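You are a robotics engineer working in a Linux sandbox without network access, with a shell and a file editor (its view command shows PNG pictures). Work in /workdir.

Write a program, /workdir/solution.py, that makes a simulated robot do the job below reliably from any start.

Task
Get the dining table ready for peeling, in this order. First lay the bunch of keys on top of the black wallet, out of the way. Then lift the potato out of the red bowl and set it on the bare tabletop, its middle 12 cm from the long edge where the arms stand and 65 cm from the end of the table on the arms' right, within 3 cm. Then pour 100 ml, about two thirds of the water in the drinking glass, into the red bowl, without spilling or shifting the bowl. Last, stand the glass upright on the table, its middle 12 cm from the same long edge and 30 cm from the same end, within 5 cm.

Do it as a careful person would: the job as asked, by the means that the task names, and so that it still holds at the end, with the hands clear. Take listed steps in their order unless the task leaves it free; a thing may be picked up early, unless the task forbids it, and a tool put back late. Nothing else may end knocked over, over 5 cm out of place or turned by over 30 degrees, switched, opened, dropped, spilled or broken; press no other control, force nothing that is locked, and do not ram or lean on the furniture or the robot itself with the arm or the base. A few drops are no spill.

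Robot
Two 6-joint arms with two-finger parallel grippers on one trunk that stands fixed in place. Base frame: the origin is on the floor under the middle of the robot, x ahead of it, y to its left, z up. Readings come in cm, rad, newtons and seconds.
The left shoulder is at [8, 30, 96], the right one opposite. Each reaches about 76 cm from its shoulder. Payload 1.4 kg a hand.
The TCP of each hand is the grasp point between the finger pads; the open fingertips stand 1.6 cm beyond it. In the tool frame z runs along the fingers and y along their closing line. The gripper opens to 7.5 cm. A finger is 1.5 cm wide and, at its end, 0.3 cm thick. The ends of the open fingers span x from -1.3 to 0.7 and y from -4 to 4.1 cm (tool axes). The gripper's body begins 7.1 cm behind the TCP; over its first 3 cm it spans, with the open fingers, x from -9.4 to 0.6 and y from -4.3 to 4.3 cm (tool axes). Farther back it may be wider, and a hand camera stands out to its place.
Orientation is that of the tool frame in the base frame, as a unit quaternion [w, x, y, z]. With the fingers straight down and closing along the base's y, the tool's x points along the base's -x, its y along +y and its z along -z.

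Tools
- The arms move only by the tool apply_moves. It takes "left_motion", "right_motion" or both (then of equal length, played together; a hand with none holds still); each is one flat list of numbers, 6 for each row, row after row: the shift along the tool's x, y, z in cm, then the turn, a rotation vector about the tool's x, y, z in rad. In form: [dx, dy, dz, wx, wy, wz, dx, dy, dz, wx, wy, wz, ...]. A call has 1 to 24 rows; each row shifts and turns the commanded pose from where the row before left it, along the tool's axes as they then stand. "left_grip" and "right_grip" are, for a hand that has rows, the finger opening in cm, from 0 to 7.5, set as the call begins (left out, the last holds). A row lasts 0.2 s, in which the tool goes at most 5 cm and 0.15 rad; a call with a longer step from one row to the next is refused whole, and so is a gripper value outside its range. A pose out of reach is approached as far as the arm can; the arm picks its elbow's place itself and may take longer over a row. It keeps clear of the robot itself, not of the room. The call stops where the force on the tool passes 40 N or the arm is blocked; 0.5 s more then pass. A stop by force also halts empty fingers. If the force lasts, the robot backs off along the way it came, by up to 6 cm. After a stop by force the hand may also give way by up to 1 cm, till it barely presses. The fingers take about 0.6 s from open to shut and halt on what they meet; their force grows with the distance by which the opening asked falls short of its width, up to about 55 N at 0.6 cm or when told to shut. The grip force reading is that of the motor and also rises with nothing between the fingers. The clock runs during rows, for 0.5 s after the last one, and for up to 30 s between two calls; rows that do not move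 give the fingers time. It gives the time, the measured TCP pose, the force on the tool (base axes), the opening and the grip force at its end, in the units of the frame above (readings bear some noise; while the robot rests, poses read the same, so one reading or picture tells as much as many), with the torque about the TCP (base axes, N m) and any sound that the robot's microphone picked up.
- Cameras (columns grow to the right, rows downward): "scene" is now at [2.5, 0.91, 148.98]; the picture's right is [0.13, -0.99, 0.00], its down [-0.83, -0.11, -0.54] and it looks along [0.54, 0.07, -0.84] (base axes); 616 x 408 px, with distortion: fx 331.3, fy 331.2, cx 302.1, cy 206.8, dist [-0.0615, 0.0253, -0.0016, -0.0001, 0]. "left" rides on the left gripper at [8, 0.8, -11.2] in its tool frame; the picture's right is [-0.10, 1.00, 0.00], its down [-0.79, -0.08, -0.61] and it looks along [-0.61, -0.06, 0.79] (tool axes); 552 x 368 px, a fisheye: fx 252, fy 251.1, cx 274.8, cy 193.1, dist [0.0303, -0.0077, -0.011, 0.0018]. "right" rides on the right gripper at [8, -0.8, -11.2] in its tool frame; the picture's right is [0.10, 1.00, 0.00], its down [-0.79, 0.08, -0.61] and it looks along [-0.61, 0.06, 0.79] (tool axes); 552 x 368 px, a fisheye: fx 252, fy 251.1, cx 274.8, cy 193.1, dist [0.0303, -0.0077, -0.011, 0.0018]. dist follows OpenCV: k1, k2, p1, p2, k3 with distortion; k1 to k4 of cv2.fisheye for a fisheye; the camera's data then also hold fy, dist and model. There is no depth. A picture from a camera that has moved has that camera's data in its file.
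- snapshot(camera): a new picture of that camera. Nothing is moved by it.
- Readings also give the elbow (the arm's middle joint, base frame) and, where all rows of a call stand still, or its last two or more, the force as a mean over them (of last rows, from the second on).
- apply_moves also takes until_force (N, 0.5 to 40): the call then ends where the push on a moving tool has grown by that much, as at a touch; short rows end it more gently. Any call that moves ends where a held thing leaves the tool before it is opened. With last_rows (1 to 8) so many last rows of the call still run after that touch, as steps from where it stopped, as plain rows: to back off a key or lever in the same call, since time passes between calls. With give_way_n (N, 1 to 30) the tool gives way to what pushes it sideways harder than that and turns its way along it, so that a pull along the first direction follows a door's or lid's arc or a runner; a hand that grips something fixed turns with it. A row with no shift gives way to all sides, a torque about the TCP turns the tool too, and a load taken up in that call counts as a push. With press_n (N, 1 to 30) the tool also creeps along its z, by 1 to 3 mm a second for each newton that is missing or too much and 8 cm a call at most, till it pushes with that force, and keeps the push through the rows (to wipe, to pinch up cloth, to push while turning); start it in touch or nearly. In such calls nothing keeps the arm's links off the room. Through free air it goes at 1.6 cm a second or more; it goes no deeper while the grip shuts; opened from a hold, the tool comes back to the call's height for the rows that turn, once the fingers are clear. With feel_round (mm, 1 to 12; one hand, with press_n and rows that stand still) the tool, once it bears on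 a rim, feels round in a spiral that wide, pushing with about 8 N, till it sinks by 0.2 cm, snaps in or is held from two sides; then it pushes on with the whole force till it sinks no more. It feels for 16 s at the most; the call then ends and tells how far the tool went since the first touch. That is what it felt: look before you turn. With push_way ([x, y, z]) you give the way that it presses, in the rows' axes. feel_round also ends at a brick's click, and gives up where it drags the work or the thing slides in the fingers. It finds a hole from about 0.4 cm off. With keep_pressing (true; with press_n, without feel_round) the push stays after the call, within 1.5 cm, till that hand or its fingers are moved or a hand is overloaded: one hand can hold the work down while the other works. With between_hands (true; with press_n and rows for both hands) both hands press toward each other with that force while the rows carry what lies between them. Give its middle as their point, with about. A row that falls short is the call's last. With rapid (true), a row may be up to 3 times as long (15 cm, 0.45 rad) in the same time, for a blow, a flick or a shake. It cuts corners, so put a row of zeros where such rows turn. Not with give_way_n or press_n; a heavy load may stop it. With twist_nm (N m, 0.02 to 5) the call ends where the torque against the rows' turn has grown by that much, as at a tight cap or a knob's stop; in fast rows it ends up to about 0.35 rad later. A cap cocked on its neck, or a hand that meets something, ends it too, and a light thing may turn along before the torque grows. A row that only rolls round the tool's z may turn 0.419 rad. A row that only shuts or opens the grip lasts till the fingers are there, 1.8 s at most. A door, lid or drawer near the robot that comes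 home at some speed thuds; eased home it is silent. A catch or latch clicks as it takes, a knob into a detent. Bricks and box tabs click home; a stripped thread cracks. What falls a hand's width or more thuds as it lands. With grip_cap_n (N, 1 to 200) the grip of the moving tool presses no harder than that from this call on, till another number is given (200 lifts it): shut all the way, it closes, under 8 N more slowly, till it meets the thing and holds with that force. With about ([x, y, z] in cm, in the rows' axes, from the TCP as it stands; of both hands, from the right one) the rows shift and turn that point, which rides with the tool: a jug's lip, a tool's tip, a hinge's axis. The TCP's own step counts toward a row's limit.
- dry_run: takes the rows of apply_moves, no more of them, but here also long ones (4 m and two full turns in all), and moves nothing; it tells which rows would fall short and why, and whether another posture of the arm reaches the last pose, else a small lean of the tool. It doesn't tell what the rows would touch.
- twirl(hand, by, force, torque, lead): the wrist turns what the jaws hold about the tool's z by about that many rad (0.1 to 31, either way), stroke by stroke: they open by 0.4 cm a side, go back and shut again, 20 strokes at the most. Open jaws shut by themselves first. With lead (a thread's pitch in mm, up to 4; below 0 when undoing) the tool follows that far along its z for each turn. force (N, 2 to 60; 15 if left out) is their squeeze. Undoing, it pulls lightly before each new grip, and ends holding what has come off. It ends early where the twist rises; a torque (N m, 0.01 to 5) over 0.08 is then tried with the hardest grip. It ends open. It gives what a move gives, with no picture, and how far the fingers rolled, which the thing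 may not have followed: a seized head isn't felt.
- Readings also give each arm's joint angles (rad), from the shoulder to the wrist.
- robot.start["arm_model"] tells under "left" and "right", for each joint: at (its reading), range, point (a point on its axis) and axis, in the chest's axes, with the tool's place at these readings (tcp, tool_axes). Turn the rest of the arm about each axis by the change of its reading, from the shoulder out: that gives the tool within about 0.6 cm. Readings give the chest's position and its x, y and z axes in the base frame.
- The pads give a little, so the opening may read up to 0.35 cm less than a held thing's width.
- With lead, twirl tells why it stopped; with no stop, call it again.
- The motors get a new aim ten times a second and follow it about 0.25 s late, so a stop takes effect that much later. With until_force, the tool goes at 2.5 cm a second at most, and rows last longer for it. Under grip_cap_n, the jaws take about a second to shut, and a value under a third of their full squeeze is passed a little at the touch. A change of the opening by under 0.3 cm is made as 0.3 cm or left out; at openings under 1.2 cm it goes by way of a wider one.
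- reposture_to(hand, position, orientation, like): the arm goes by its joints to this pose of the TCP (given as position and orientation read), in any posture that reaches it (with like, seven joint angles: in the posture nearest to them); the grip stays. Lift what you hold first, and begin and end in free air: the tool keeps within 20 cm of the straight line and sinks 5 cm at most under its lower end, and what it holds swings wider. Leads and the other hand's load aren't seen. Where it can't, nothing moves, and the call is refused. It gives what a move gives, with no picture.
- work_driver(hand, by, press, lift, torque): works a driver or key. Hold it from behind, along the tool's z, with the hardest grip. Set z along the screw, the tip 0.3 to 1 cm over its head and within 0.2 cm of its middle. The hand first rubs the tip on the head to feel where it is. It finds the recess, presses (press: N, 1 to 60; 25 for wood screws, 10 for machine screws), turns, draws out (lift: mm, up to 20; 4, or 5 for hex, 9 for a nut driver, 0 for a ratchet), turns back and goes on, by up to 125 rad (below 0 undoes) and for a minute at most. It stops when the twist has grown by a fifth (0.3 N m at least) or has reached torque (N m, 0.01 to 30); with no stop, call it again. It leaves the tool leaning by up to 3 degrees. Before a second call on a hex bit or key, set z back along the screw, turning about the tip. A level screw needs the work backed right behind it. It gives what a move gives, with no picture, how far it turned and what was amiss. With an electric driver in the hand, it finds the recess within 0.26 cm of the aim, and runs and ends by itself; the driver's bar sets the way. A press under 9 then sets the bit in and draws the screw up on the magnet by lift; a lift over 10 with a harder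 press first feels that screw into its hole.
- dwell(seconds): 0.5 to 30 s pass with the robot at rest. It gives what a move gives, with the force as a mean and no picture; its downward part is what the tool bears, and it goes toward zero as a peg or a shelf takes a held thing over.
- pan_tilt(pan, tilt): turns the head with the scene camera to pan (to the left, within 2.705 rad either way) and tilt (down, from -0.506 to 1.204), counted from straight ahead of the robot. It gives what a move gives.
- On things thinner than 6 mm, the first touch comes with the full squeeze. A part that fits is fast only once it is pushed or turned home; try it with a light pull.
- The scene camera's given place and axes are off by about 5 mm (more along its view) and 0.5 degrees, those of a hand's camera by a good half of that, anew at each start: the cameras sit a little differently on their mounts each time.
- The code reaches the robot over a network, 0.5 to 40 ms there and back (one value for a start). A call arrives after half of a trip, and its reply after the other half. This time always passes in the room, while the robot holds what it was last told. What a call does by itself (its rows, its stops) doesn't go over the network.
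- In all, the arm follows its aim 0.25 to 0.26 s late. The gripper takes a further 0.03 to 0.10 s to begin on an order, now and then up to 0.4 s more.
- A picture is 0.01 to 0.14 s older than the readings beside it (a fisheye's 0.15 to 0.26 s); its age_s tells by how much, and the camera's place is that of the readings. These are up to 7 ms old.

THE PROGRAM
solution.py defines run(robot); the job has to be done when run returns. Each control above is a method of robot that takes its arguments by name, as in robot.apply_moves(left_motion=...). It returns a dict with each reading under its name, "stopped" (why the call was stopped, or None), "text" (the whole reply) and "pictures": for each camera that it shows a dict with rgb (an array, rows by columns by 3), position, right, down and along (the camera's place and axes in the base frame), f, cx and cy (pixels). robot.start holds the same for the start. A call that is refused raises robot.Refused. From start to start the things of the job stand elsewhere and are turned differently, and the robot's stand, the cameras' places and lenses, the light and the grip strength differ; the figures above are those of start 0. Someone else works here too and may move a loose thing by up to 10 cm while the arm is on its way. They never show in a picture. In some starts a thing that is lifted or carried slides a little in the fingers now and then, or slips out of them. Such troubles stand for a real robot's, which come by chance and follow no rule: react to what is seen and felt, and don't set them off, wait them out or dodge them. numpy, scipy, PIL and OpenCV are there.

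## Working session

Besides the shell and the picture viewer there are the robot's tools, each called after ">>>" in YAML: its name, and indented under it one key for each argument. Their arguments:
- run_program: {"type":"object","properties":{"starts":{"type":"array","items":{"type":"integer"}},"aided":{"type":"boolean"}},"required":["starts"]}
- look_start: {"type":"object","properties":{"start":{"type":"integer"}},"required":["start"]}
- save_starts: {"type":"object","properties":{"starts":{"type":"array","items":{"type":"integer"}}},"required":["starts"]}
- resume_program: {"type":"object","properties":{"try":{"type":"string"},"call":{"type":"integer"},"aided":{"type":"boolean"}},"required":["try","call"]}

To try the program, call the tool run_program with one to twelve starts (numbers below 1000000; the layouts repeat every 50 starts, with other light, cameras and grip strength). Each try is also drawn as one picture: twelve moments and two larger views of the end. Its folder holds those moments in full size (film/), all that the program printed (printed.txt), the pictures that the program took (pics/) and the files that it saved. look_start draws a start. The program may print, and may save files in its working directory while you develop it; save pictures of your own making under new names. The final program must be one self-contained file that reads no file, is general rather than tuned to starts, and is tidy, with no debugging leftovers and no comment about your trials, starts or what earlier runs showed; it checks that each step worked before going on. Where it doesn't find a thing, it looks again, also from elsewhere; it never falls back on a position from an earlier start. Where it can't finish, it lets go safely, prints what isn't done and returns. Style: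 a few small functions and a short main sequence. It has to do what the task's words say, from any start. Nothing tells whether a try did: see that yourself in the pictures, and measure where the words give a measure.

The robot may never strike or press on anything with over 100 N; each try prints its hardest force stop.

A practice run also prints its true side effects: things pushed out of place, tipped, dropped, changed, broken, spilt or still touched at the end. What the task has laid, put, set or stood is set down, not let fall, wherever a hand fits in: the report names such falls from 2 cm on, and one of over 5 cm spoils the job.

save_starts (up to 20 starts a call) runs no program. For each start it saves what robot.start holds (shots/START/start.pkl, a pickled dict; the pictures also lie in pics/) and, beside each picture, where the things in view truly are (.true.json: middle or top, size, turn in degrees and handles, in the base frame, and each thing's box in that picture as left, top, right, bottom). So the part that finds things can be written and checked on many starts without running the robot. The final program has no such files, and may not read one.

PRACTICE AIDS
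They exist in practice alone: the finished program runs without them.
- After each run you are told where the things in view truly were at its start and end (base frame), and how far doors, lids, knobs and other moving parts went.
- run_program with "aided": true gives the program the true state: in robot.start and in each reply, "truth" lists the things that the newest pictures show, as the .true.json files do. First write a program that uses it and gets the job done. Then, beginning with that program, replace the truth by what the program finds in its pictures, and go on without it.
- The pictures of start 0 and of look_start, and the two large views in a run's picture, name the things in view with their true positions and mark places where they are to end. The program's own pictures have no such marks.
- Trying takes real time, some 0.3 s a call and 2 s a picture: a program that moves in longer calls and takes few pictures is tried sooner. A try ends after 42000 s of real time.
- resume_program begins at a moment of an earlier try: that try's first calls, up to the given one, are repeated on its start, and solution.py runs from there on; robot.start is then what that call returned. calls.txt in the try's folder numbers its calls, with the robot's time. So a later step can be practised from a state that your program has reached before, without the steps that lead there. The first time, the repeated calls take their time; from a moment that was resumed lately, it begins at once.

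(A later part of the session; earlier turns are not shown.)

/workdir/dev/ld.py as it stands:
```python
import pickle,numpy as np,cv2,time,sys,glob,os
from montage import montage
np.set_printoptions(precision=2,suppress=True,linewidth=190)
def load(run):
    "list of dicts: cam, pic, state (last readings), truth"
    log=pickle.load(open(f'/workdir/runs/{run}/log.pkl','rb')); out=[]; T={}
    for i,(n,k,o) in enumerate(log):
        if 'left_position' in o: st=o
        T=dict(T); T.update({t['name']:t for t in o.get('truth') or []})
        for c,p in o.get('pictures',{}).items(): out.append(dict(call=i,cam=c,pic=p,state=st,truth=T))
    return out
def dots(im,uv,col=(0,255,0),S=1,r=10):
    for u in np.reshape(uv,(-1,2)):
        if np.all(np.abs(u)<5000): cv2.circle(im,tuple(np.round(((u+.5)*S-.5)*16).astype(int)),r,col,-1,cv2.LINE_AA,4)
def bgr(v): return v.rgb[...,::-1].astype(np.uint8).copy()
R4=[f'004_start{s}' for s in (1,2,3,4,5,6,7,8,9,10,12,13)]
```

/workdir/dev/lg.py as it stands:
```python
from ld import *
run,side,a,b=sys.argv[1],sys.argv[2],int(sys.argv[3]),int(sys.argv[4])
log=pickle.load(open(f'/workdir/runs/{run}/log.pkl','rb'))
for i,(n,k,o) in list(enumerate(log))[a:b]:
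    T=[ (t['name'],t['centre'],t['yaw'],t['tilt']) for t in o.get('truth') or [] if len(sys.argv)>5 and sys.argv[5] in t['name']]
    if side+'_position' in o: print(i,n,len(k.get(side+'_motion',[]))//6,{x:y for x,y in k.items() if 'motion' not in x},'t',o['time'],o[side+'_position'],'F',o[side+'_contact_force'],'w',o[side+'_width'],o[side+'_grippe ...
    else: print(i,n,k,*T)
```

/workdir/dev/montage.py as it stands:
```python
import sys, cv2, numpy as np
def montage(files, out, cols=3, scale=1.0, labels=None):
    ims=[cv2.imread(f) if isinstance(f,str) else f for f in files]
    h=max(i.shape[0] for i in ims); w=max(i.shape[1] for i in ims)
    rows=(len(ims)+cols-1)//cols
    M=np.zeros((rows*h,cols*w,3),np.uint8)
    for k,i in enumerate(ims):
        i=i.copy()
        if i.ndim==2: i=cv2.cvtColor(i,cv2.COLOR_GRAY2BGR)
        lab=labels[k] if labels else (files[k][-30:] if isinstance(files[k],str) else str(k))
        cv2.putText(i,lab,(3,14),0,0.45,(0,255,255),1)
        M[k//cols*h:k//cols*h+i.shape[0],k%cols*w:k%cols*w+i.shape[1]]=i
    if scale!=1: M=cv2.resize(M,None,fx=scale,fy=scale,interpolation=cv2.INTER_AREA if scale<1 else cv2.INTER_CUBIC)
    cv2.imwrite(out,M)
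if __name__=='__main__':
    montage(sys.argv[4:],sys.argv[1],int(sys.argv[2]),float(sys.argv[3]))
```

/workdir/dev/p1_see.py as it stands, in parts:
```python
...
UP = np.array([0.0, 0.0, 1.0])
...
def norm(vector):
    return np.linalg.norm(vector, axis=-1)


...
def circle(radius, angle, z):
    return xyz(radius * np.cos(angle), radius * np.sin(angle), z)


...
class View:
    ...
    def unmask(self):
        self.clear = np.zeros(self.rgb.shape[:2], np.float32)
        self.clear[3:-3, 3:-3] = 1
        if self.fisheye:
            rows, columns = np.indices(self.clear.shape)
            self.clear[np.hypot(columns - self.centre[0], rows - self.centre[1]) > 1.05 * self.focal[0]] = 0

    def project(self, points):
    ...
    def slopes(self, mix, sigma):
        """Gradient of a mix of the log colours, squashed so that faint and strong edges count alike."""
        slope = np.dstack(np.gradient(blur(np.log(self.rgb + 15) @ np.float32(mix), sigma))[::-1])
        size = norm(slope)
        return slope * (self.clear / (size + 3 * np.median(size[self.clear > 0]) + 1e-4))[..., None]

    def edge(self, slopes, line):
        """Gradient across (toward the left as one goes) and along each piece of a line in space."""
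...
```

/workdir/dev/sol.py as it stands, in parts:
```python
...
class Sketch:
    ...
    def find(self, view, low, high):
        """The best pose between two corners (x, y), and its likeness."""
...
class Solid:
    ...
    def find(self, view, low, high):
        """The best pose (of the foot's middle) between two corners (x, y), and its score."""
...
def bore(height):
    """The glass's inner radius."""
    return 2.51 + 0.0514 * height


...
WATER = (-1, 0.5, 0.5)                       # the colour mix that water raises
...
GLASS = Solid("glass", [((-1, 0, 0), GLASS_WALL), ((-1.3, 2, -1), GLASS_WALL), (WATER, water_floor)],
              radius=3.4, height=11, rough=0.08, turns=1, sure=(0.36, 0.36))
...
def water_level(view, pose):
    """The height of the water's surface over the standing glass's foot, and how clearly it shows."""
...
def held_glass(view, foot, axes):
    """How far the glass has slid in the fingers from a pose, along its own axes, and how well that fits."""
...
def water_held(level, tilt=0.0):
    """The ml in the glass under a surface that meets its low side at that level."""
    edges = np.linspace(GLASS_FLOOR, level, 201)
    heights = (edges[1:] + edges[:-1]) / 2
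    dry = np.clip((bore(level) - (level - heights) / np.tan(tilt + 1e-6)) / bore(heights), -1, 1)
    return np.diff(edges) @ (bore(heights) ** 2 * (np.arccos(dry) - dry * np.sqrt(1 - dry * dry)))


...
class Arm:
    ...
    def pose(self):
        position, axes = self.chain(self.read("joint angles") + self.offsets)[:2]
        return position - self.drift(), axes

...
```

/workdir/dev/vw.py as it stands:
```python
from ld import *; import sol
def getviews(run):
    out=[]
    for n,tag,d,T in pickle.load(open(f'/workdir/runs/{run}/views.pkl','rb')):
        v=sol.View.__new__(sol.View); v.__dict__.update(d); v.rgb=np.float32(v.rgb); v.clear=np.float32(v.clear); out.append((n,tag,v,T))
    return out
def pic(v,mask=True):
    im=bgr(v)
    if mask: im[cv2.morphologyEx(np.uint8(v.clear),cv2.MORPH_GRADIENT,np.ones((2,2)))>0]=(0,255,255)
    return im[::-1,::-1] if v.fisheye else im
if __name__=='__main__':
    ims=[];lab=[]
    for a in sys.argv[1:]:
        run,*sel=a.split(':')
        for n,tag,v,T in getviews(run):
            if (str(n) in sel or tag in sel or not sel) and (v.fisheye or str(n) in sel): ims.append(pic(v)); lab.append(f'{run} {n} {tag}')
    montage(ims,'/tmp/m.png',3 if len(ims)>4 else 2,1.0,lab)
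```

```bash
cd /workdir/dev; cat > pv.py <<'E'
from vw import *
import glob
ims=[];lab=[]
for a in sys.argv[1:]:
  for d in sorted(glob.glob(f'/workdir/runs/{a}*')):
    run=d.split('/')[-1]; V=getviews(run)
    G=[(n,v) for n,tag,v,T in V if tag=='glass' and v.fisheye]
    if G:
        n,v=G[-1]; ims.append(cv2.resize(pic(v,False)[170:368,40:400],None,fx=1.5,fy=1.5,interpolation=cv2.INTER_CUBIC)); lab.append(f'{run} {n}')
montage(ims,'/tmp/m.png',3,1.0,lab)
E
python3 pv.py 018; python3 lg.py 018_start0 right 63 72 potato; python3 lg.py 018_start0 right 84 92 potato;  python3 lg.py 018_start0 right 105 112 potato; python3 lg.py 018_start4 right 63 162 potato | grep -v "dwell\|pan_tilt" | cut -c1-150 | grep -v "apply_moves 2[0-9]"
```

```text
63 snapshot {'camera': 'right'} ('potato', [66.0, -13.0, 81.7], 180.0, 0)
64 apply_moves 4 {} t 101.1 [62.44, -12.62, 86.15] F [-7.9, -2.6, 1.0] w 7.49 0.1  ('potato', [66.0, -13.0, 81.7], 180.0, 0)
65 apply_moves 2 {} t 102.0 [62.52, -12.58, 85.64] F [-3.7, -1.2, 0.0] w 7.49 0.1  ('potato', [66.0, -13.0, 81.7], 180.0, 0)
66 apply_moves 2 {} t 103.0 [62.63, -12.4, 85.8] F [4.4, 2.0, -0.5] w 7.49 0.1  ('potato', [66.0, -13.0, 81.7], 180.0, 0)
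67 apply_moves 2 {} t 103.9 [62.42, -12.82, 85.56] F [4.6, 1.6, -1.8] w 7.49 0.1  ('potato', [66.0, -13.0, 81.7], 180.0, 0)
68 apply_moves 5 {} t 105.4 [66.23, -12.56, 83.05] F [-8.4, -2.6, 1.1] w 7.49 0.0  ('potato', [66.0, -13.0, 81.7], 180.0, 0)
69 apply_moves 5 {'grip_cap_n': 25, 'right_grip': 0.0} t 108.0 [66.52, -12.55, 83.29] F [-7.1, -1.6, 1.4] w 5.03 22.9  ('potato', [66.1, -12.6, 81.8], -178.0, 2)
70 apply_moves 8 {} t 110.1 [66.47, -12.62, 85.42] F [8.7, 3.5, -1.5] w 2.11 0.0 stopped in row 4 (right hand): the held thing left the tool; the commanded pose is now the measured one ('potato', [65.9, -13.1, 81.7], -179.0, 0)
71 apply_moves 5 {'right_grip': 4.609999999999999} t 112.4 [66.7, -12.63, 85.6] F [-2.4, -0.8, -0.8] w 4.6 0.2  ('potato', [65.9, -13.1, 81.7], -179.0, 0)
84 snapshot {'camera': 'right'} ('potato', [65.9, -13.1, 81.7], -179.0, 0)
85 apply_moves 4 {} t 141.1 [61.91, -12.62, 86.02] F [-7.0, -2.4, 0.7] w 7.49 0.0  ('potato', [65.9, -13.1, 81.7], -179.0, 0)
86 apply_moves 2 {} t 142.0 [62.43, -12.44, 85.87] F [-11.0, -3.8, 0.2] w 7.49 0.0  ('potato', [65.9, -13.1, 81.7], -179.0, 0)
87 apply_moves 2 {} t 142.9 [61.99, -12.49, 85.54] F [7.1, 2.2, -1.1] w 7.49 0.1  ('potato', [65.9, -13.1, 81.7], -179.0, 0)
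88 apply_moves 2 {} t 143.9 [61.99, -12.52, 85.81] F [0.6, 0.2, -1.6] w 7.49 0.0  ('potato', [65.9, -13.1, 81.7], -179.0, 0)
89 apply_moves 6 {} t 145.6 [65.99, -12.33, 83.25] F [0.2, 0.3, -0.3] w 7.49 0.0  ('potato', [65.9, -13.1, 81.7], -179.0, 0)
90 apply_moves 5 {'grip_cap_n': 25, 'right_grip': 0.0} t 148.4 [66.43, -12.42, 83.72] F [0.3, 0.0, 1.6] w 4.72 21.5  ('potato', [66.1, -12.4, 81.7], -176.0, 2)
91 apply_moves 8 {} t 150.8 [66.81, -12.21, 85.58] F [6.8, 1.8, 1.3] w 0.86 0.1 stopped in row 3 (right hand): the held thing left the tool; the commanded pose is now the measured one ('potato', [66.3, -12.6, 81.7], -180.0, 1)
105 snapshot {'camera': 'right'} ('potato', [66.2, -12.6, 81.7], -180.0, 0)
106 apply_moves 4 {} t 182.4 [62.77, -11.9, 85.94] F [-9.0, -2.5, 0.7] w 7.45 0.0  ('potato', [66.2, -12.6, 81.7], -180.0, 0)
107 apply_moves 5 {} t 184.0 [66.43, -12.16, 83.0] F [-7.5, -2.1, 0.1] w 7.45 0.1  ('potato', [66.2, -12.6, 81.7], -180.0, 0)
108 apply_moves 5 {'grip_cap_n': 25, 'right_grip': 0.0} t 186.5 [66.29, -12.3, 82.72] F [-0.4, 0.2, 1.1] w 5.58 21.9  ('potato', [66.2, -12.4, 81.7], -179.0, 0)
109 apply_moves 8 {} t 188.8 [65.65, -12.47, 87.75] F [-2.9, -0.9, -4.4] w 5.58 20.9  ('potato', [65.5, -12.6, 86.6], -179.0, 2)
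110 apply_moves 3 {} t 189.9 [66.28, -12.34, 89.45] F [1.6, 0.5, -3.6] w 5.58 21.1  ('potato', [66.2, -12.4, 88.2], -179.0, 0)
111 apply_moves 12 {} t 192.9 [60.73, 5.15, 90.49] F [-0.6, -0.9, -0.6] w 5.58 21.4  ('potato', [60.8, 4.7, 89.2], -145.0, 1)
63 snapshot {'camera': 'right'} ('potato', [61.0, -18.0, 81.7], 180.0, 0)
64 apply_moves 4 {} t 99.2 [57.44, -17.43, 85.16] F [-6.4, -1.6, 1.0] w 7.49 0.0  ('potato', [61.0, -18.0, 81.7], 180.0, 0)
65 apply_moves 2 {} t 100.1 [57.57, -17.72, 85.21] F [2.2, 0.0, -0.7] w 7.49 0.1  ('potato', [61.0, -18.0, 81.7], 180.0, 0)
66 apply_moves 6 {} t 101.8 [61.35, -17.91, 82.0] F [-9.4, -3.7, 2.4] w 7.49 0.1  ('potato', [61.0, -18.0, 81.7], 180.0, 0)
67 apply_moves 5 {'grip_cap_n': 25, 'right_grip': 0.0} t 104.3 [61.42, -17.94, 81.87] F [-2.6, -0.3, 2.4] w 5.58 21.1  ('potato', [61.0, -17.7, 81.7],
68 apply_moves 8 {} t 106.5 [60.41, -18.18, 86.97] F [-4.6, -1.4, -4.5] w 5.58 20.8  ('potato', [60.0, -18.0, 86.7], -179.0, 3)
69 apply_moves 3 {} t 108.2 [61.4, -18.03, 88.98] F [1.7, 1.3, -2.3] w 5.51 20.7  ('potato', [60.8, -17.7, 88.6], -176.0, 3)
70 apply_moves 12 {} t 111.6 [59.65, -4.09, 90.51] F [3.8, 0.9, 1.5] w 1.98 0.1 stopped in row 9 (right hand): the held thing left the tool; the comma
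71 apply_moves 5 {'right_grip': 4.48} t 113.3 [59.67, -4.13, 90.51] F [-0.7, 0.4, 0.6] w 4.5 0.0  ('potato', [61.0, -9.7, 80.6], 173.0, 137)
72 apply_moves 7 {} t 115.2 [56.88, -5.26, 95.67] F [3.7, 0.2, -0.3] w 4.5 0.1  ('potato', [61.0, -9.7, 80.6], 173.0, 137)
73 apply_moves 2 {'right_grip': 7.5} t 116.3 [56.76, -5.36, 95.57] F [3.8, 1.4, 0.0] w 7.49 0.1  ('potato', [61.0, -9.7, 80.6], 173.0, 137)
78 snapshot {'camera': 'scene'} ('potato', [61.0, -9.7, 80.6], 173.0, 137)
79 apply_moves 19 {} t 132.7 [49.01, -47.41, 101.35] F [-5.5, 0.1, -2.7] w 7.49 0.0  ('potato', [61.0, -9.7, 80.6], 173.0, 137)
80 apply_moves 19 {} t 137.0 [53.22, -7.7, 96.35] F [-9.0, -7.2, -4.2] w 7.49 0.1  ('potato', [61.0, -9.7, 80.6], 173.0, 137)
81 apply_moves 2 {} t 137.9 [53.36, -7.16, 92.23] F [-1.5, -2.3, 1.0] w 7.49 0.1  ('potato', [61.0, -9.7, 80.6], 173.0, 137)
83 snapshot {'camera': 'right'} ('potato', [61.0, -9.7, 80.6], 173.0, 137)
84 apply_moves 4 {} t 140.4 [57.26, -7.87, 85.17] F [-7.2, -4.5, -0.3] w 7.49 0.1  ('potato', [61.0, -9.7, 80.6], 173.0, 137)
85 apply_moves 2 {} t 141.3 [57.44, -7.95, 84.8] F [-0.4, 0.3, 0.6] w 7.49 0.2  ('potato', [61.0, -9.7, 80.6], 173.0, 137)
86 apply_moves 6 {} t 143.0 [61.05, -8.34, 82.42] F [-6.5, -0.2, 2.5] w 7.49 0.2  ('potato', [61.7, -9.4, 80.6], 176.0, 137)
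87 apply_moves 5 {'right_grip': 7.5} t 144.5 [61.06, -8.35, 82.41] F [-6.4, -1.2, 3.1] w 7.49 0.0  ('potato', [61.7, -9.4, 80.6], 176.0, 137)
88 apply_moves 7 {} t 146.5 [58.11, -8.37, 86.37] F [5.4, 3.0, -2.1] w 7.49 0.1  ('potato', [61.7, -9.4, 80.6], 176.0, 137)
89 apply_moves 2 {'right_grip': 7.5} t 147.4 [58.05, -8.39, 86.33] F [5.0, 2.2, -1.0] w 7.49 0.1  ('potato', [61.7, -9.4, 80.6], 176.0, 137)
90 apply_moves 5 {} t 148.9 [57.97, -8.53, 97.23] F [-5.0, -4.3, -1.3] w 7.49 0.1  ('potato', [61.7, -9.4, 80.6], 176.0, 137)
91 apply_moves 19 {} t 153.2 [51.22, -49.54, 102.51] F [4.0, -1.4, 0.3] w 7.49 0.1  ('potato', [61.7, -9.4, 80.6], 176.0, 137)
92 apply_moves 19 {} t 157.5 [20.98, -67.55, 105.78] F [2.0, -3.0, 1.4] w 7.49 0.0  ('potato', [61.7, -9.4, 80.6], 176.0, 137)
95 snapshot {'camera': 'scene'} ('potato', [61.7, -9.4, 80.6], 176.0, 137)
96 apply_moves 19 {} t 164.9 [49.71, -47.15, 101.59] F [-6.0, 0.8, -2.6] w 7.49 0.2  ('potato', [61.7, -9.4, 80.6], 176.0, 137)
97 apply_moves 19 {} t 169.3 [54.12, -6.86, 96.05] F [-8.6, -7.2, -3.6] w 7.49 0.1  ('potato', [61.7, -9.4, 80.6], 176.0, 137)
98 apply_moves 2 {} t 170.2 [54.35, -7.05, 92.53] F [8.1, 7.0, 1.1] w 7.49 0.1  ('potato', [61.7, -9.4, 80.6], 176.0, 137)
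100 snapshot {'camera': 'right'} ('potato', [61.7, -9.4, 80.6], 176.0, 137)
101 apply_moves 4 {} t 172.7 [57.6, -7.8, 84.87] F [-0.8, 1.1, 0.4] w 7.49 0.1  ('potato', [61.7, -9.4, 80.6], 176.0, 137)
102 apply_moves 2 {} t 173.6 [57.72, -7.8, 84.67] F [-5.9, -4.2, 0.3] w 7.49 0.1  ('potato', [61.7, -9.4, 80.6], 176.0, 137)
103 apply_moves 6 {} t 175.3 [61.21, -8.62, 82.02] F [-7.8, -2.1, 2.1] w 7.49 0.1  ('potato', [61.7, -9.4, 80.6], 176.0, 137)
104 apply_moves 5 {'grip_cap_n': 25, 'right_grip': 0.0} t 178.2 [61.84, -8.84, 82.03] F [1.3, 1.1, 2.2] w 4.43 21.7  ('potato', [62.8, -9.2, 80.8], 16
105 apply_moves 8 {} t 180.6 [61.24, -9.32, 85.22] F [3.1, 2.5, -0.3] w 0.9 0.3 stopped in row 5 (right hand): the held thing left the tool; the comma
106 apply_moves 5 {'right_grip': 3.4} t 182.7 [61.22, -9.22, 85.22] F [1.9, 0.9, 1.7] w 3.38 0.0  ('potato', [62.8, -9.8, 80.7], 151.0, 142)
107 apply_moves 7 {} t 184.6 [58.67, -8.17, 90.56] F [2.7, 0.8, -2.0] w 3.38 0.0  ('potato', [62.8, -9.8, 80.7], 151.0, 142)
108 apply_moves 2 {'right_grip': 7.5} t 185.9 [58.75, -8.18, 90.86] F [6.8, 4.0, 0.0] w 7.45 0.0  ('potato', [62.8, -9.8, 80.7], 151.0, 142)
109 apply_moves 3 {} t 187.1 [58.52, -8.23, 97.23] F [-0.4, -1.4, 1.1] w 7.45 0.1  ('potato', [62.8, -9.8, 80.7], 151.0, 142)
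114 snapshot {'camera': 'scene'} ('potato', [62.8, -9.8, 80.7], 151.0, 142)
115 apply_moves 19 {} t 203.5 [50.1, -47.65, 102.12] F [-3.1, 1.3, -0.2] w 7.45 0.2  ('potato', [62.8, -9.8, 80.7], 151.0, 142)
116 apply_moves 19 {} t 207.8 [54.84, -7.03, 96.47] F [-6.4, -5.6, -2.5] w 7.45 0.1  ('potato', [62.8, -9.8, 80.7], 151.0, 142)
117 apply_moves 2 {} t 208.8 [55.75, -6.57, 92.25] F [-5.8, -4.5, -0.2] w 7.45 0.0  ('potato', [62.8, -9.8, 80.7], 151.0, 142)
119 snapshot {'camera': 'right'} ('potato', [62.8, -9.8, 80.7], 151.0, 142)
120 apply_moves 4 {} t 211.4 [60.68, -7.97, 84.87] F [1.2, 3.3, 0.7] w 7.45 0.0  ('potato', [62.8, -9.8, 80.7], 151.0, 142)
121 apply_moves 2 {} t 212.3 [59.98, -8.24, 83.72] F [12.8, 8.8, -1.2] w 7.45 0.1  ('potato', [62.8, -9.8, 80.7], 151.0, 142)
122 apply_moves 2 {} t 213.2 [60.29, -8.15, 84.78] F [-3.4, -2.5, -2.5] w 7.45 0.1  ('potato', [62.8, -9.8, 80.7], 151.0, 142)
123 apply_moves 6 {} t 214.9 [63.88, -9.06, 82.74] F [-7.3, -2.7, 1.3] w 7.45 0.1  ('potato', [62.8, -9.8, 80.7], 151.0, 142)
124 apply_moves 5 {'right_grip': 7.5} t 216.5 [63.89, -9.06, 82.75] F [-7.2, -1.9, 2.3] w 7.45 0.0  ('potato', [62.8, -9.8, 80.7], 151.0, 142)
125 apply_moves 7 {} t 218.4 [60.69, -8.59, 86.36] F [2.6, 1.4, -2.6] w 7.45 0.0  ('potato', [62.8, -9.8, 80.7], 151.0, 142)
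126 apply_moves 2 {'right_grip': 7.5} t 219.3 [60.69, -8.59, 86.36] F [3.8, 1.5, -1.9] w 7.45 0.1  ('potato', [62.8, -9.8, 80.7], 151.0, 142)
127 apply_moves 5 {} t 220.9 [57.94, -9.72, 96.77] F [-0.9, -2.0, -2.4] w 7.45 0.0  ('potato', [62.8, -9.8, 80.7], 151.0, 142)
128 apply_moves 19 {} t 225.3 [50.39, -49.81, 102.66] F [-4.4, 1.7, -4.1] w 7.45 0.0  ('potato', [62.8, -9.8, 80.7], 151.0, 142)
129 apply_moves 19 {} t 229.6 [20.76, -67.44, 105.77] F [2.8, -3.4, 3.0] w 7.45 0.1  ('potato', [62.8, -9.8, 80.7], 151.0, 142)
132 snapshot {'camera': 'scene'} ('potato', [62.8, -9.8, 80.7], 151.0, 142)
133 apply_moves 19 {} t 237.2 [50.95, -48.2, 102.61] F [-7.5, 1.0, -4.4] w 7.45 0.1  ('potato', [62.8, -9.8, 80.7], 151.0, 142)
134 apply_moves 19 {} t 241.5 [55.89, -6.62, 96.74] F [-3.3, -3.2, -0.9] w 7.45 0.1  ('potato', [62.8, -9.8, 80.7], 151.0, 142)
135 apply_moves 2 {} t 242.5 [55.28, -6.32, 91.54] F [-2.4, -1.2, -2.1] w 7.45 0.1  ('potato', [62.8, -9.8, 80.7], 151.0, 142)
137 snapshot {'camera': 'right'} ('potato', [62.8, -9.8, 80.7], 151.0, 142)
138 apply_moves 4 {} t 245.1 [60.65, -8.04, 85.81] F [-7.4, -3.7, -0.8] w 7.45 0.1  ('potato', [62.8, -9.8, 80.7], 151.0, 142)
139 apply_moves 2 {} t 246.1 [60.58, -8.03, 84.75] F [5.0, 3.4, 1.0] w 7.45 0.1  ('potato', [62.8, -9.8, 80.7], 151.0, 142)
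140 apply_moves 2 {} t 247.1 [60.03, -8.06, 84.11] F [11.1, 9.1, -0.2] w 7.45 0.1  ('potato', [62.8, -9.8, 80.7], 151.0, 142)
141 apply_moves 2 {} t 248.0 [60.14, -8.21, 84.48] F [4.1, 3.0, -1.4] w 7.45 0.0  ('potato', [62.8, -9.8, 80.7], 151.0, 142)
142 apply_moves 5 {} t 249.6 [64.01, -9.34, 82.5] F [6.3, 5.9, 0.5] w 7.45 0.1  ('potato', [62.8, -9.8, 80.7], 151.0, 142)
143 apply_moves 5 {'right_grip': 7.5} t 251.1 [64.03, -9.32, 82.48] F [0.7, 1.8, 1.4] w 7.45 0.1  ('potato', [62.8, -9.8, 80.7], 151.0, 142)
144 apply_moves 7 {} t 253.0 [61.14, -8.46, 86.79] F [0.8, -1.8, -1.3] w 7.45 0.1  ('potato', [62.8, -9.8, 80.7], 151.0, 142)
145 apply_moves 2 {'right_grip': 7.5} t 253.9 [61.05, -8.45, 86.79] F [2.8, 1.1, -1.2] w 7.45 0.0  ('potato', [62.8, -9.8, 80.7], 151.0, 142)
146 apply_moves 5 {} t 255.5 [58.26, -9.51, 96.55] F [0.5, -0.7, -2.7] w 7.45 0.1  ('potato', [62.8, -9.8, 80.7], 151.0, 142)
147 apply_moves 19 {} t 259.8 [50.45, -50.15, 102.14] F [7.4, -1.2, 2.3] w 7.45 0.1  ('potato', [62.8, -9.8, 80.7], 151.0, 142)
148 apply_moves 19 {} t 264.1 [20.27, -67.52, 105.05] F [1.5, -1.6, 0.5] w 7.45 0.0  ('potato', [62.8, -9.8, 80.7], 151.0, 142)
151 snapshot {'camera': 'scene'} ('potato', [62.8, -9.8, 80.7], 151.0, 142)
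152 apply_moves 19 {} t 271.5 [49.98, -48.21, 101.71] F [-5.6, 1.3, -3.0] w 7.45 0.1  ('potato', [62.8, -9.8, 80.7], 151.0, 142)
153 apply_moves 19 {} t 275.9 [54.96, -6.98, 96.41] F [-5.8, -6.4, -1.9] w 7.45 0.2  ('potato', [62.8, -9.8, 80.7], 151.0, 142)
154 apply_moves 2 {} t 276.8 [55.92, -6.26, 92.96] F [1.8, 0.8, 2.8] w 7.45 0.1  ('potato', [62.8, -9.8, 80.7], 151.0, 142)
156 snapshot {'camera': 'right'} ('potato', [62.8, -9.8, 80.7], 151.0, 142)
157 apply_moves 4 {} t 279.5 [59.96, -8.09, 84.56] F [-5.8, -2.8, 1.6] w 7.45 0.1  ('potato', [62.8, -9.8, 80.7], 151.0, 142)
158 apply_moves 6 {} t 281.2 [63.28, -9.74, 81.4] F [-9.2, -3.9, 1.2] w 7.45 0.1  ('potato', [62.8, -9.8, 80.7], 151.0, 142)
159 apply_moves 5 {'grip_cap_n': 25, 'right_grip': 0.0} t 284.1 [63.51, -9.97, 81.05] F [4.2, 3.7, 1.3] w 5.04 22.7  ('potato', [62.8, -9.8, 80.7], 15
160 apply_moves 9 {} t 286.6 [62.06, -10.44, 87.75] F [1.3, 0.3, -2.7] w 5.04 22.5  ('potato', [61.4, -10.5, 87.3], 151.0, 140)
161 apply_moves 2 {} t 287.5 [62.48, -10.52, 88.53] F [-5.1, -3.2, -3.4] w 5.04 22.7  ('potato', [61.8, -10.4, 88.1], 150.0, 142)
```

View /tmp/m.png

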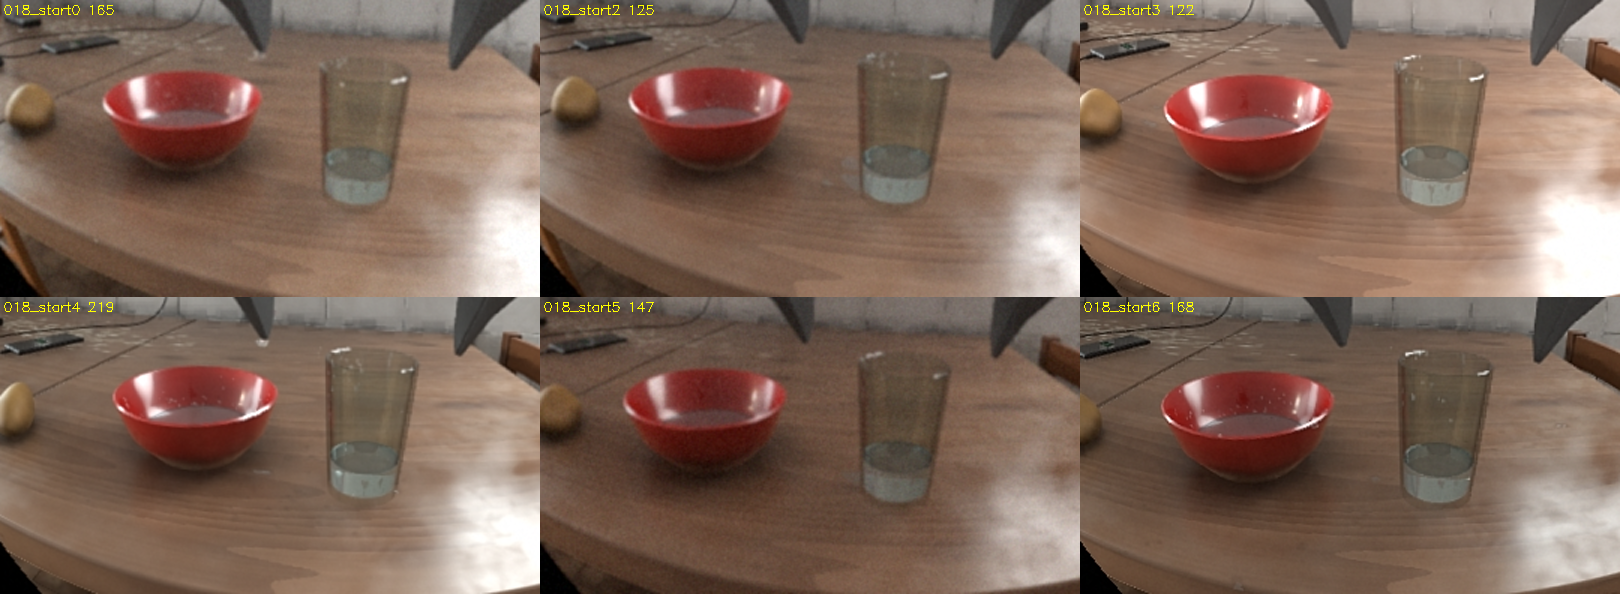

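```bash
cd /workdir/dev; cat > mv.py <<'E'
from ld import *
import glob
for a in sys.argv[1:]:
  for d in sorted(glob.glob(f'/workdir/runs/{a}*')):
    log=pickle.load(open(d+'/log.pkl','rb')); last={}; print(d.split('/')[-1])
    for i,(n,k,o) in enumerate(log):
        for t in o.get('truth') or []:
            if 'centre' not in t or t['name'] not in('bowl','wallet','glass','potato','bunch of keys'): continue
            c=np.array(t['centre']); l=last.get(t['name']); hands=[np.linalg.norm(c-o[s+'_position'])<5 and o[s+'_gripper_force']>2 for s in('left','right') if s+'_position' in o]
            if l is not None and np.linalg.norm(c-l[0])>.55 and not any(hands) and not l[2] and n!='snapshot': print('  ',l[1],'->',i,t['name'],l[0],c,'yaw',t['yaw'],'tilt',t['tilt'],'L',o.get('left_position'),'R',o.get('right_position'))
            if n!='snapshot' or l is None: last[t['name']]=(c,i,any(hands))
E
python3 mv.py 018; python3 lg.py 018_start5 left 29 38 keys; python3 lg.py 018_start6 left 29 37 keys;  python3 lg.py 018_start6 left 50 59 keys; python3 lg.py 018_start6 left 81 90 keys
```

```text
018_start0
018_start2
018_start3
018_start4
   85 -> 86 potato [61.  -9.7 80.6] [61.7 -9.4 80.6] yaw 176.0 tilt 137 L [20.38, 67.39, 105.72] R [61.05, -8.34, 82.42]
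   85 -> 86 bowl [ 61.  -18.1  82. ] [ 62.1 -19.4  82. ] yaw 169.0 tilt 0 L [20.38, 67.39, 105.72] R [61.05, -8.34, 82.42]
   122 -> 123 bowl [ 62.3 -19.7  82. ] [ 62.7 -20.3  82. ] yaw 163.0 tilt 0 L [20.38, 67.4, 105.73] R [63.88, -9.06, 82.74]
018_start5
018_start6
29 snapshot {'camera': 'left'} ('bunch of keys', [66.0, 9.8, 79.3], -77.0, 0)
30 apply_moves 4 {} t 51.8 [64.59, 9.35, 85.97] F [-8.1, 4.9, 0.0] w 7.51 0.1  ('bunch of keys', [66.0, 9.8, 79.3], -77.0, 0)
31 apply_moves 3 {} t 52.9 [64.31, 9.39, 83.38] F [4.0, -1.9, 0.5] w 7.51 0.0  ('bunch of keys', [66.0, 9.8, 79.3], -77.0, 0)
32 apply_moves 2 {} t 53.9 [64.3, 9.54, 82.28] F [-12.5, 7.7, 1.3] w 7.51 0.0  ('bunch of keys', [66.0, 9.8, 79.3], -77.0, 0)
33 apply_moves 4 {} t 55.2 [64.73, 9.42, 81.33] F [5.5, -4.3, 3.5] w 7.51 0.2  ('bunch of keys', [66.0, 9.8, 79.3], -78.0, 6)
34 apply_moves 5 {'grip_cap_n': 8, 'left_grip': 0.0} t 59.6 [64.73, 9.59, 81.3] F [-6.3, 3.4, 1.7] w 3.43 8.6  ('bunch of keys', [66.2, 10.2, 79.3], -117.0, 4)
35 apply_moves 5 {'grip_cap_n': 25, 'left_grip': 0.0} t 61.1 [64.77, 9.55, 81.33] F [-2.5, 0.7, 3.0] w 3.37 25.4  ('bunch of keys', [66.3, 10.2, 79.3], -117.0, 4)
36 apply_moves 5 {} t 62.5 [64.27, 9.67, 82.49] F [11.2, -6.3, -1.2] w 1.46 0.1 stopped in row 4 (left hand): the held thing left the tool; the commanded pose is now the measured one ('bunch of keys', [66.7, 10.0, 79.3], -112.0, 0)
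37 apply_moves 5 {'left_grip': 3.96} t 64.3 [64.09, 9.78, 82.25] F [0.7, -0.4, 0.1] w 3.91 0.1  ('bunch of keys', [66.7, 10.0, 79.3], -112.0, 0)
29 snapshot {'camera': 'left'} ('bunch of keys', [66.3, 0.8, 79.3], 48.0, 0)
30 apply_moves 4 {} t 51.8 [64.75, -1.25, 85.44] F [-11.8, 7.9, 0.2] w 7.51 0.0  ('bunch of keys', [66.3, 0.8, 79.3], 48.0, 0)
31 apply_moves 2 {} t 52.8 [65.19, -1.36, 84.91] F [2.5, -0.7, 1.4] w 7.51 0.0  ('bunch of keys', [66.3, 0.8, 79.3], 48.0, 0)
32 apply_moves 2 {} t 53.8 [64.92, -1.28, 83.85] F [-2.1, 1.3, 0.7] w 7.51 0.2  ('bunch of keys', [66.3, 0.8, 79.3], 48.0, 0)
33 apply_moves 2 {} t 54.8 [64.86, -1.2, 82.77] F [1.8, -1.1, 0.7] w 7.51 0.0  ('bunch of keys', [66.3, 0.8, 79.3], 48.0, 0)
34 apply_moves 3 {} t 55.9 [64.99, -1.43, 82.27] F [0.0, 1.1, 2.9] w 7.51 0.1  ('bunch of keys', [66.3, 0.8, 79.3], 48.0, 0)
35 apply_moves 5 {'grip_cap_n': 8, 'left_grip': 0.0} t 60.1 [65.29, -1.35, 82.32] F [-1.9, 1.1, 1.6] w 3.51 11.1  ('bunch of keys', [66.4, 0.5, 79.3], 24.0, 5)
36 apply_moves 5 {'grip_cap_n': 25, 'left_grip': 0.0} t 62.2 [65.87, -1.73, 83.06] F [0.9, -0.2, -1.2] w 0.0 2.8 stopped in row 3 (left hand): the held thing left the tool; the commanded pose is now the measured one ('bunch of keys', [66.0, -0.1, 79.3], 2.0, 0)
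50 snapshot {'camera': 'left'} ('bunch of keys', [65.8, 0.1, 79.3], 8.0, 0)
51 apply_moves 4 {} t 103.9 [63.77, -1.41, 86.5] F [-13.1, 7.5, 0.7] w 7.48 0.0  ('bunch of keys', [65.8, 0.1, 79.3], 8.0, 0)
52 apply_moves 3 {} t 105.0 [63.58, -1.28, 84.42] F [3.1, -2.2, 1.6] w 7.48 0.2  ('bunch of keys', [65.8, 0.1, 79.3], 8.0, 0)
53 apply_moves 3 {} t 106.4 [63.55, -1.29, 82.59] F [5.7, -3.1, -0.6] w 7.48 0.0  ('bunch of keys', [65.8, 0.1, 79.3], 8.0, 0)
54 apply_moves 3 {} t 107.5 [64.1, -1.57, 82.29] F [-3.8, 1.4, 4.8] w 7.48 0.2  ('bunch of keys', [65.8, 0.1, 79.3], 8.0, 0)
55 apply_moves 5 {'grip_cap_n': 8, 'left_grip': 0.0} t 113.7 [64.78, -1.68, 82.99] F [2.6, -1.9, 3.2] w 0.0 22.5  ('bunch of keys', [66.7, -0.3, 79.3], 9.0, 0)
56 apply_moves 5 {'grip_cap_n': 25, 'left_grip': 0.0} t 115.2 [64.78, -1.68, 82.99] F [1.9, -1.0, 1.8] w 0.0 22.2  ('bunch of keys', [66.7, -0.3, 79.3], 9.0, 0)
57 apply_moves 5 {'left_grip': 2.5} t 117.0 [64.72, -1.64, 82.88] F [-0.3, -1.2, 3.2] w 2.49 0.0  ('bunch of keys', [66.7, -0.2, 79.3], 8.0, 7)
58 apply_moves 7 {} t 119.0 [61.02, -0.81, 86.64] F [4.8, -2.5, -1.7] w 2.49 0.1  ('bunch of keys', [66.2, -0.1, 79.3], -7.0, 0)
81 snapshot {'camera': 'left'} ('bunch of keys', [55.7, 29.8, 83.1], 27.0, 8)
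82 apply_moves 2 {} t 174.8 [53.62, 30.2, 85.99] F [3.6, 0.3, -3.4] w 4.29 20.1  ('bunch of keys', [55.5, 30.5, 83.0], 28.0, 7)
83 apply_moves 2 {} t 175.7 [53.93, 30.07, 85.27] F [-0.1, 0.6, 2.2] w 4.29 20.4  ('bunch of keys', [55.9, 30.6, 82.5], 28.0, 7)
84 apply_moves 4 {} t 178.1 [54.82, 30.08, 84.7] F [-1.6, 0.2, 1.0] w 1.16 0.1 stopped in row 4 (left hand): the held thing left the tool; the commanded pose is now the measured one ('bunch of keys', [56.3, 31.1, 81.1], 33.0, 0)
85 apply_moves 2 {} t 179.0 [54.77, 29.97, 84.67] F [-1.2, 0.1, -0.3] w 0.0 0.1  ('bunch of keys', [56.3, 31.1, 81.1], 33.0, 0)
86 apply_moves 5 {'left_grip': 2.5} t 180.7 [54.78, 29.96, 84.68] F [-1.3, 0.5, 0.3] w 2.49 0.1  ('bunch of keys', [56.3, 31.4, 81.1], 32.0, 0)
87 apply_moves 7 {} t 182.7 [51.56, 30.11, 89.88] F [3.8, 0.0, -2.6] w 2.49 0.0  ('bunch of keys', [56.3, 31.4, 81.1], 32.0, 0)
88 apply_moves 2 {'left_grip': 7.5} t 184.1 [51.54, 30.04, 89.85] F [3.3, 0.7, -1.8] w 7.51 0.1  ('bunch of keys', [56.3, 31.4, 81.1], 32.0, 0)
89 apply_moves 4 {} t 185.4 [51.2, 29.9, 98.58] F [-0.2, -0.4, -1.9] w 7.51 0.0  ('bunch of keys', [56.3, 31.4, 81.1], 32.0, 0)
```

```bash
cd /workdir/dev; python3 mv.py 002 003 004 005 006 012 013 014 015 2>&1 | cut -c1-200 | head -70
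```

```text
Traceback (most recent call last):
  File "/workdir/dev/mv.py", line 5, in <module>
    log=pickle.load(open(d+'/log.pkl','rb')); last={}; print(d.split('/')[-1])
                    ~~~~^^^^^^^^^^^^^^^^^^^
FileNotFoundError: [Errno 2] No such file or directory: '/workdir/runs/002_start6/log.pkl'
```

```bash
cd /workdir/dev; python3 mv.py 004 012 013 014 015 2>&1 | cut -c1-200 | head -70; python3 - <<'E'
import pickle,glob,numpy as np
for d in sorted(glob.glob('/workdir/runs/0*/log.pkl')):
    try: log=pickle.load(open(d,'rb'))
    except Exception as e: print(d,e); continue
    last={}
    for i,e in enumerate(log):
        o=e[-1]
        for t in o.get('truth') or []:
            if 'centre' in t and t['name'] in('bowl','wallet','glass','potato','bunch of keys'):
                c=np.array(t['centre']); l=last.get(t['name'])
                H=[np.array(o[s+'_position']) for s in('left','right') if s+'_position' in o]
                if l is not None and H and np.linalg.norm(c-l[0])>1.5 and min(np.linalg.norm(c-h) for h in H)>9 and l[2]>9: print(d,l[1],i,t['name'],l[0],c,H)
                if H: last[t['name']]=(c,i,min(np.linalg.norm(c-h) for h in H))
E
```

```text
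004_start1
004_start10
004_start12
004_start13
004_start2
   12 -> 14 wallet [54.6 31.  79.9] [56.9 25.7 79.9] yaw 50.0 tilt 0 L [63.12, 24.33, 85.0] R [20.64, -67.38, 104.93]
004_start3
004_start4
004_start5
   15 -> 16 bunch of keys [65.8 10.3 79.3] [63.2 18.1 79.3] yaw -63.0 tilt 0 L [61.77, 11.45, 85.42] R [20.52, -67.33, 105.14]
004_start6
004_start7
004_start8
004_start9
012_start1
012_start4
013_start1
013_start4
014_start1
   177 -> 179 glass [ 53.6 -32.2  84.5] [ 54.4 -32.2  84.5] yaw 35.0 tilt 0 L [20.61, 67.53, 105.59] R [52.73, -31.33, 86.88]
014_start4
015_start1
015_start4
/workdir/runs/008_start7/log.pkl 49 50 wallet [53.3 24.5 79.9] [53.  26.1 79.9] [array([55.18, 15.1 , 81.95]), array([ 39.94, -30.31,  88.71])]
/workdir/runs/008_start7/log.pkl 107 108 wallet [52.5 29.  79.9] [51.8 31.2 79.9] [array([54.24, 16.45, 81.07]), array([ 39.94, -30.31,  88.72])]
/workdir/runs/018_start4/log.pkl 85 86 bowl [ 61.  -18.1  82. ] [ 62.1 -19.4  82. ] [array([ 20.38,  67.39, 105.72]), array([61.05, -8.34, 82.42])]
```

```bash
cd /workdir/dev; cat > t7.py <<'E'
from vw import *; from sol import *
import glob
ims=[];lab=[]
for d in sorted(glob.glob('/workdir/runs/01[5678]*')):
    run=d.split('/')[-1]; V=getviews(run); H=[(n,v,T) for n,tag,v,T in V if tag=='held' and (v.hand[1]@v.load[1])[2,2]>.99]
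    G=[(n,v,T) for n,tag,v,T in V if tag=='glass' and v.fisheye]
    out=[]
    for n,v,T in (H[0],H[-1]):
        v.unmask(); p,A=v.hand; foot,axes=p+A@v.load[0],A@v.load[1]
        s,q=held_glass(v,foot,axes); foot=foot+axes@s
        sl=v.slopes(WATER,1.0); eye=axes.T@(v.place-foot); b=np.arctan2(eye[1],eye[0])
        hs=np.arange(0,10,.02); near=v.edge(sl,foot+circle(bore(hs[:,None]),b+np.linspace(-1,1,16),hs[:,None])@axes.T)[0].mean(1)
        far=v.edge(sl,foot+circle(bore(hs[:,None]),b+np.pi+np.linspace(-1,1,16),hs[:,None])@axes.T)[0].mean(1)
        fl=hs[hs<1.6][near[hs<1.6].argmax()]; k=hs>2; a=hs[k][near[k].argmin()]; c=hs[k][far[k].argmax()]
        out.append('eye %.1f floor %.2f near %.2f (%.2f) far %.2f (%.2f) ml %.1f'%(eye[2],fl,a,near[k].min(),c,far[k].max(),water_held(a-fl+.85)))
        if n==H[-1][0] and run[:3]=='018' and len(ims)<8:
            im=cv2.resize(bgr(v),None,fx=3,fy=3,interpolation=cv2.INTER_CUBIC)
            for h,col in((fl,(0,0,255)),(a,(0,255,0))):
                for x,y in v.project(foot+circle(bore(h),np.linspace(0,6.3,14),h)@axes.T): cv2.circle(im,(int(3*x+1),int(3*y+1)),1,col,-1)
            ims.append(im[120:520,620:1020][::-1,::-1]); lab.append(run)
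            n,v,T=G[-1]; pose,_=GLASS.find(v,np.array(T['glass']['centre'][:2])-2,np.array(T['glass']['centre'][:2])+2); h,_=water_level(v,pose)
            im=cv2.resize(bgr(v),None,fx=6,fy=6,interpolation=cv2.INTER_CUBIC); c=v.project(pose[:3]+3*UP)*6
            for h,col in((.85,(0,0,255)),(h,(0,255,0))):
                for x,y in v.project(pose[:3]+circle(bore(h),np.linspace(0,6.3,14),h)): cv2.circle(im,(int(6*x+2.5),int(6*y+2.5)),1,col,-1)
            ims.append(im[int(c[1])-200:int(c[1])+200,int(c[0])-200:int(c[0])+200][::-1,::-1]); lab.append('')
    print(run,*out,sep=' | ')
montage(ims,'/tmp/m.png',4,1.0,lab)
print([round(water_held(11,np.radians(t)),1) for t in range(68,80)])
E
python3 t7.py
```

```text
015_start1 | eye 4.1 floor 0.84 near 6.34 (-0.32) far 7.46 (0.38) ml 125.6 | eye 5.5 floor 0.86 near 3.54 (-0.23) far 2.54 (0.27) ml 57.9
015_start4 | eye 3.9 floor 0.86 near 6.32 (-0.45) far 7.40 (0.57) ml 124.6 | eye 5.4 floor 0.88 near 7.08 (-0.41) far 7.84 (0.23) ml 143.5
016_start1 | eye 3.4 floor 0.84 near 6.20 (-0.36) far 7.56 (0.39) ml 122.1 | eye 3.3 floor 0.82 near 3.24 (-0.34) far 3.24 (0.40) ml 52.0
017_start1 | eye 3.5 floor 0.88 near 6.26 (-0.38) far 7.50 (0.44) ml 122.6 | eye 3.5 floor 0.88 near 3.52 (-0.28) far 3.52 (0.38) ml 57.0
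018_start0 | eye 3.5 floor 0.84 near 6.20 (-0.35) far 7.36 (0.47) ml 122.1 | eye 3.5 floor 0.84 near 3.12 (-0.35) far 2.96 (0.40) ml 48.9
018_start2 | eye 3.1 floor 0.80 near 6.04 (-0.36) far 7.36 (0.45) ml 119.1 | eye 3.1 floor 0.80 near 2.96 (-0.37) far 2.90 (0.44) ml 46.2
018_start3 | eye 3.3 floor 0.88 near 6.26 (-0.49) far 7.54 (0.58) ml 122.6 | eye 3.3 floor 0.86 near 3.26 (-0.50) far 3.22 (0.55) ml 51.6
018_start4 | eye 3.4 floor 0.86 near 6.18 (-0.44) far 7.40 (0.57) ml 121.1 | eye 3.4 floor 0.82 near 2.94 (-0.51) far 2.76 (0.55) ml 45.3
018_start5 | eye 3.3 floor 0.82 near 6.02 (-0.40) far 7.24 (0.47) ml 118.1 | eye 3.3 floor 0.80 near 3.22 (-0.39) far 3.18 (0.39) ml 52.0
018_start6 | eye 3.2 floor 0.90 near 6.16 (-0.32) far 7.60 (0.47) ml 119.6 | eye 3.2 floor 0.86 near 3.16 (-0.51) far 3.16 (0.51) ml 49.3
[np.float64(71.5), np.float64(66.3), np.float64(61.1), np.float64(56.1), np.float64(51.2), np.float64(46.4), np.float64(41.7), np.float64(37.2), np.float64(32.8), np.float64(28.6), np.float64(24.5), np.float64(20.7)]
```

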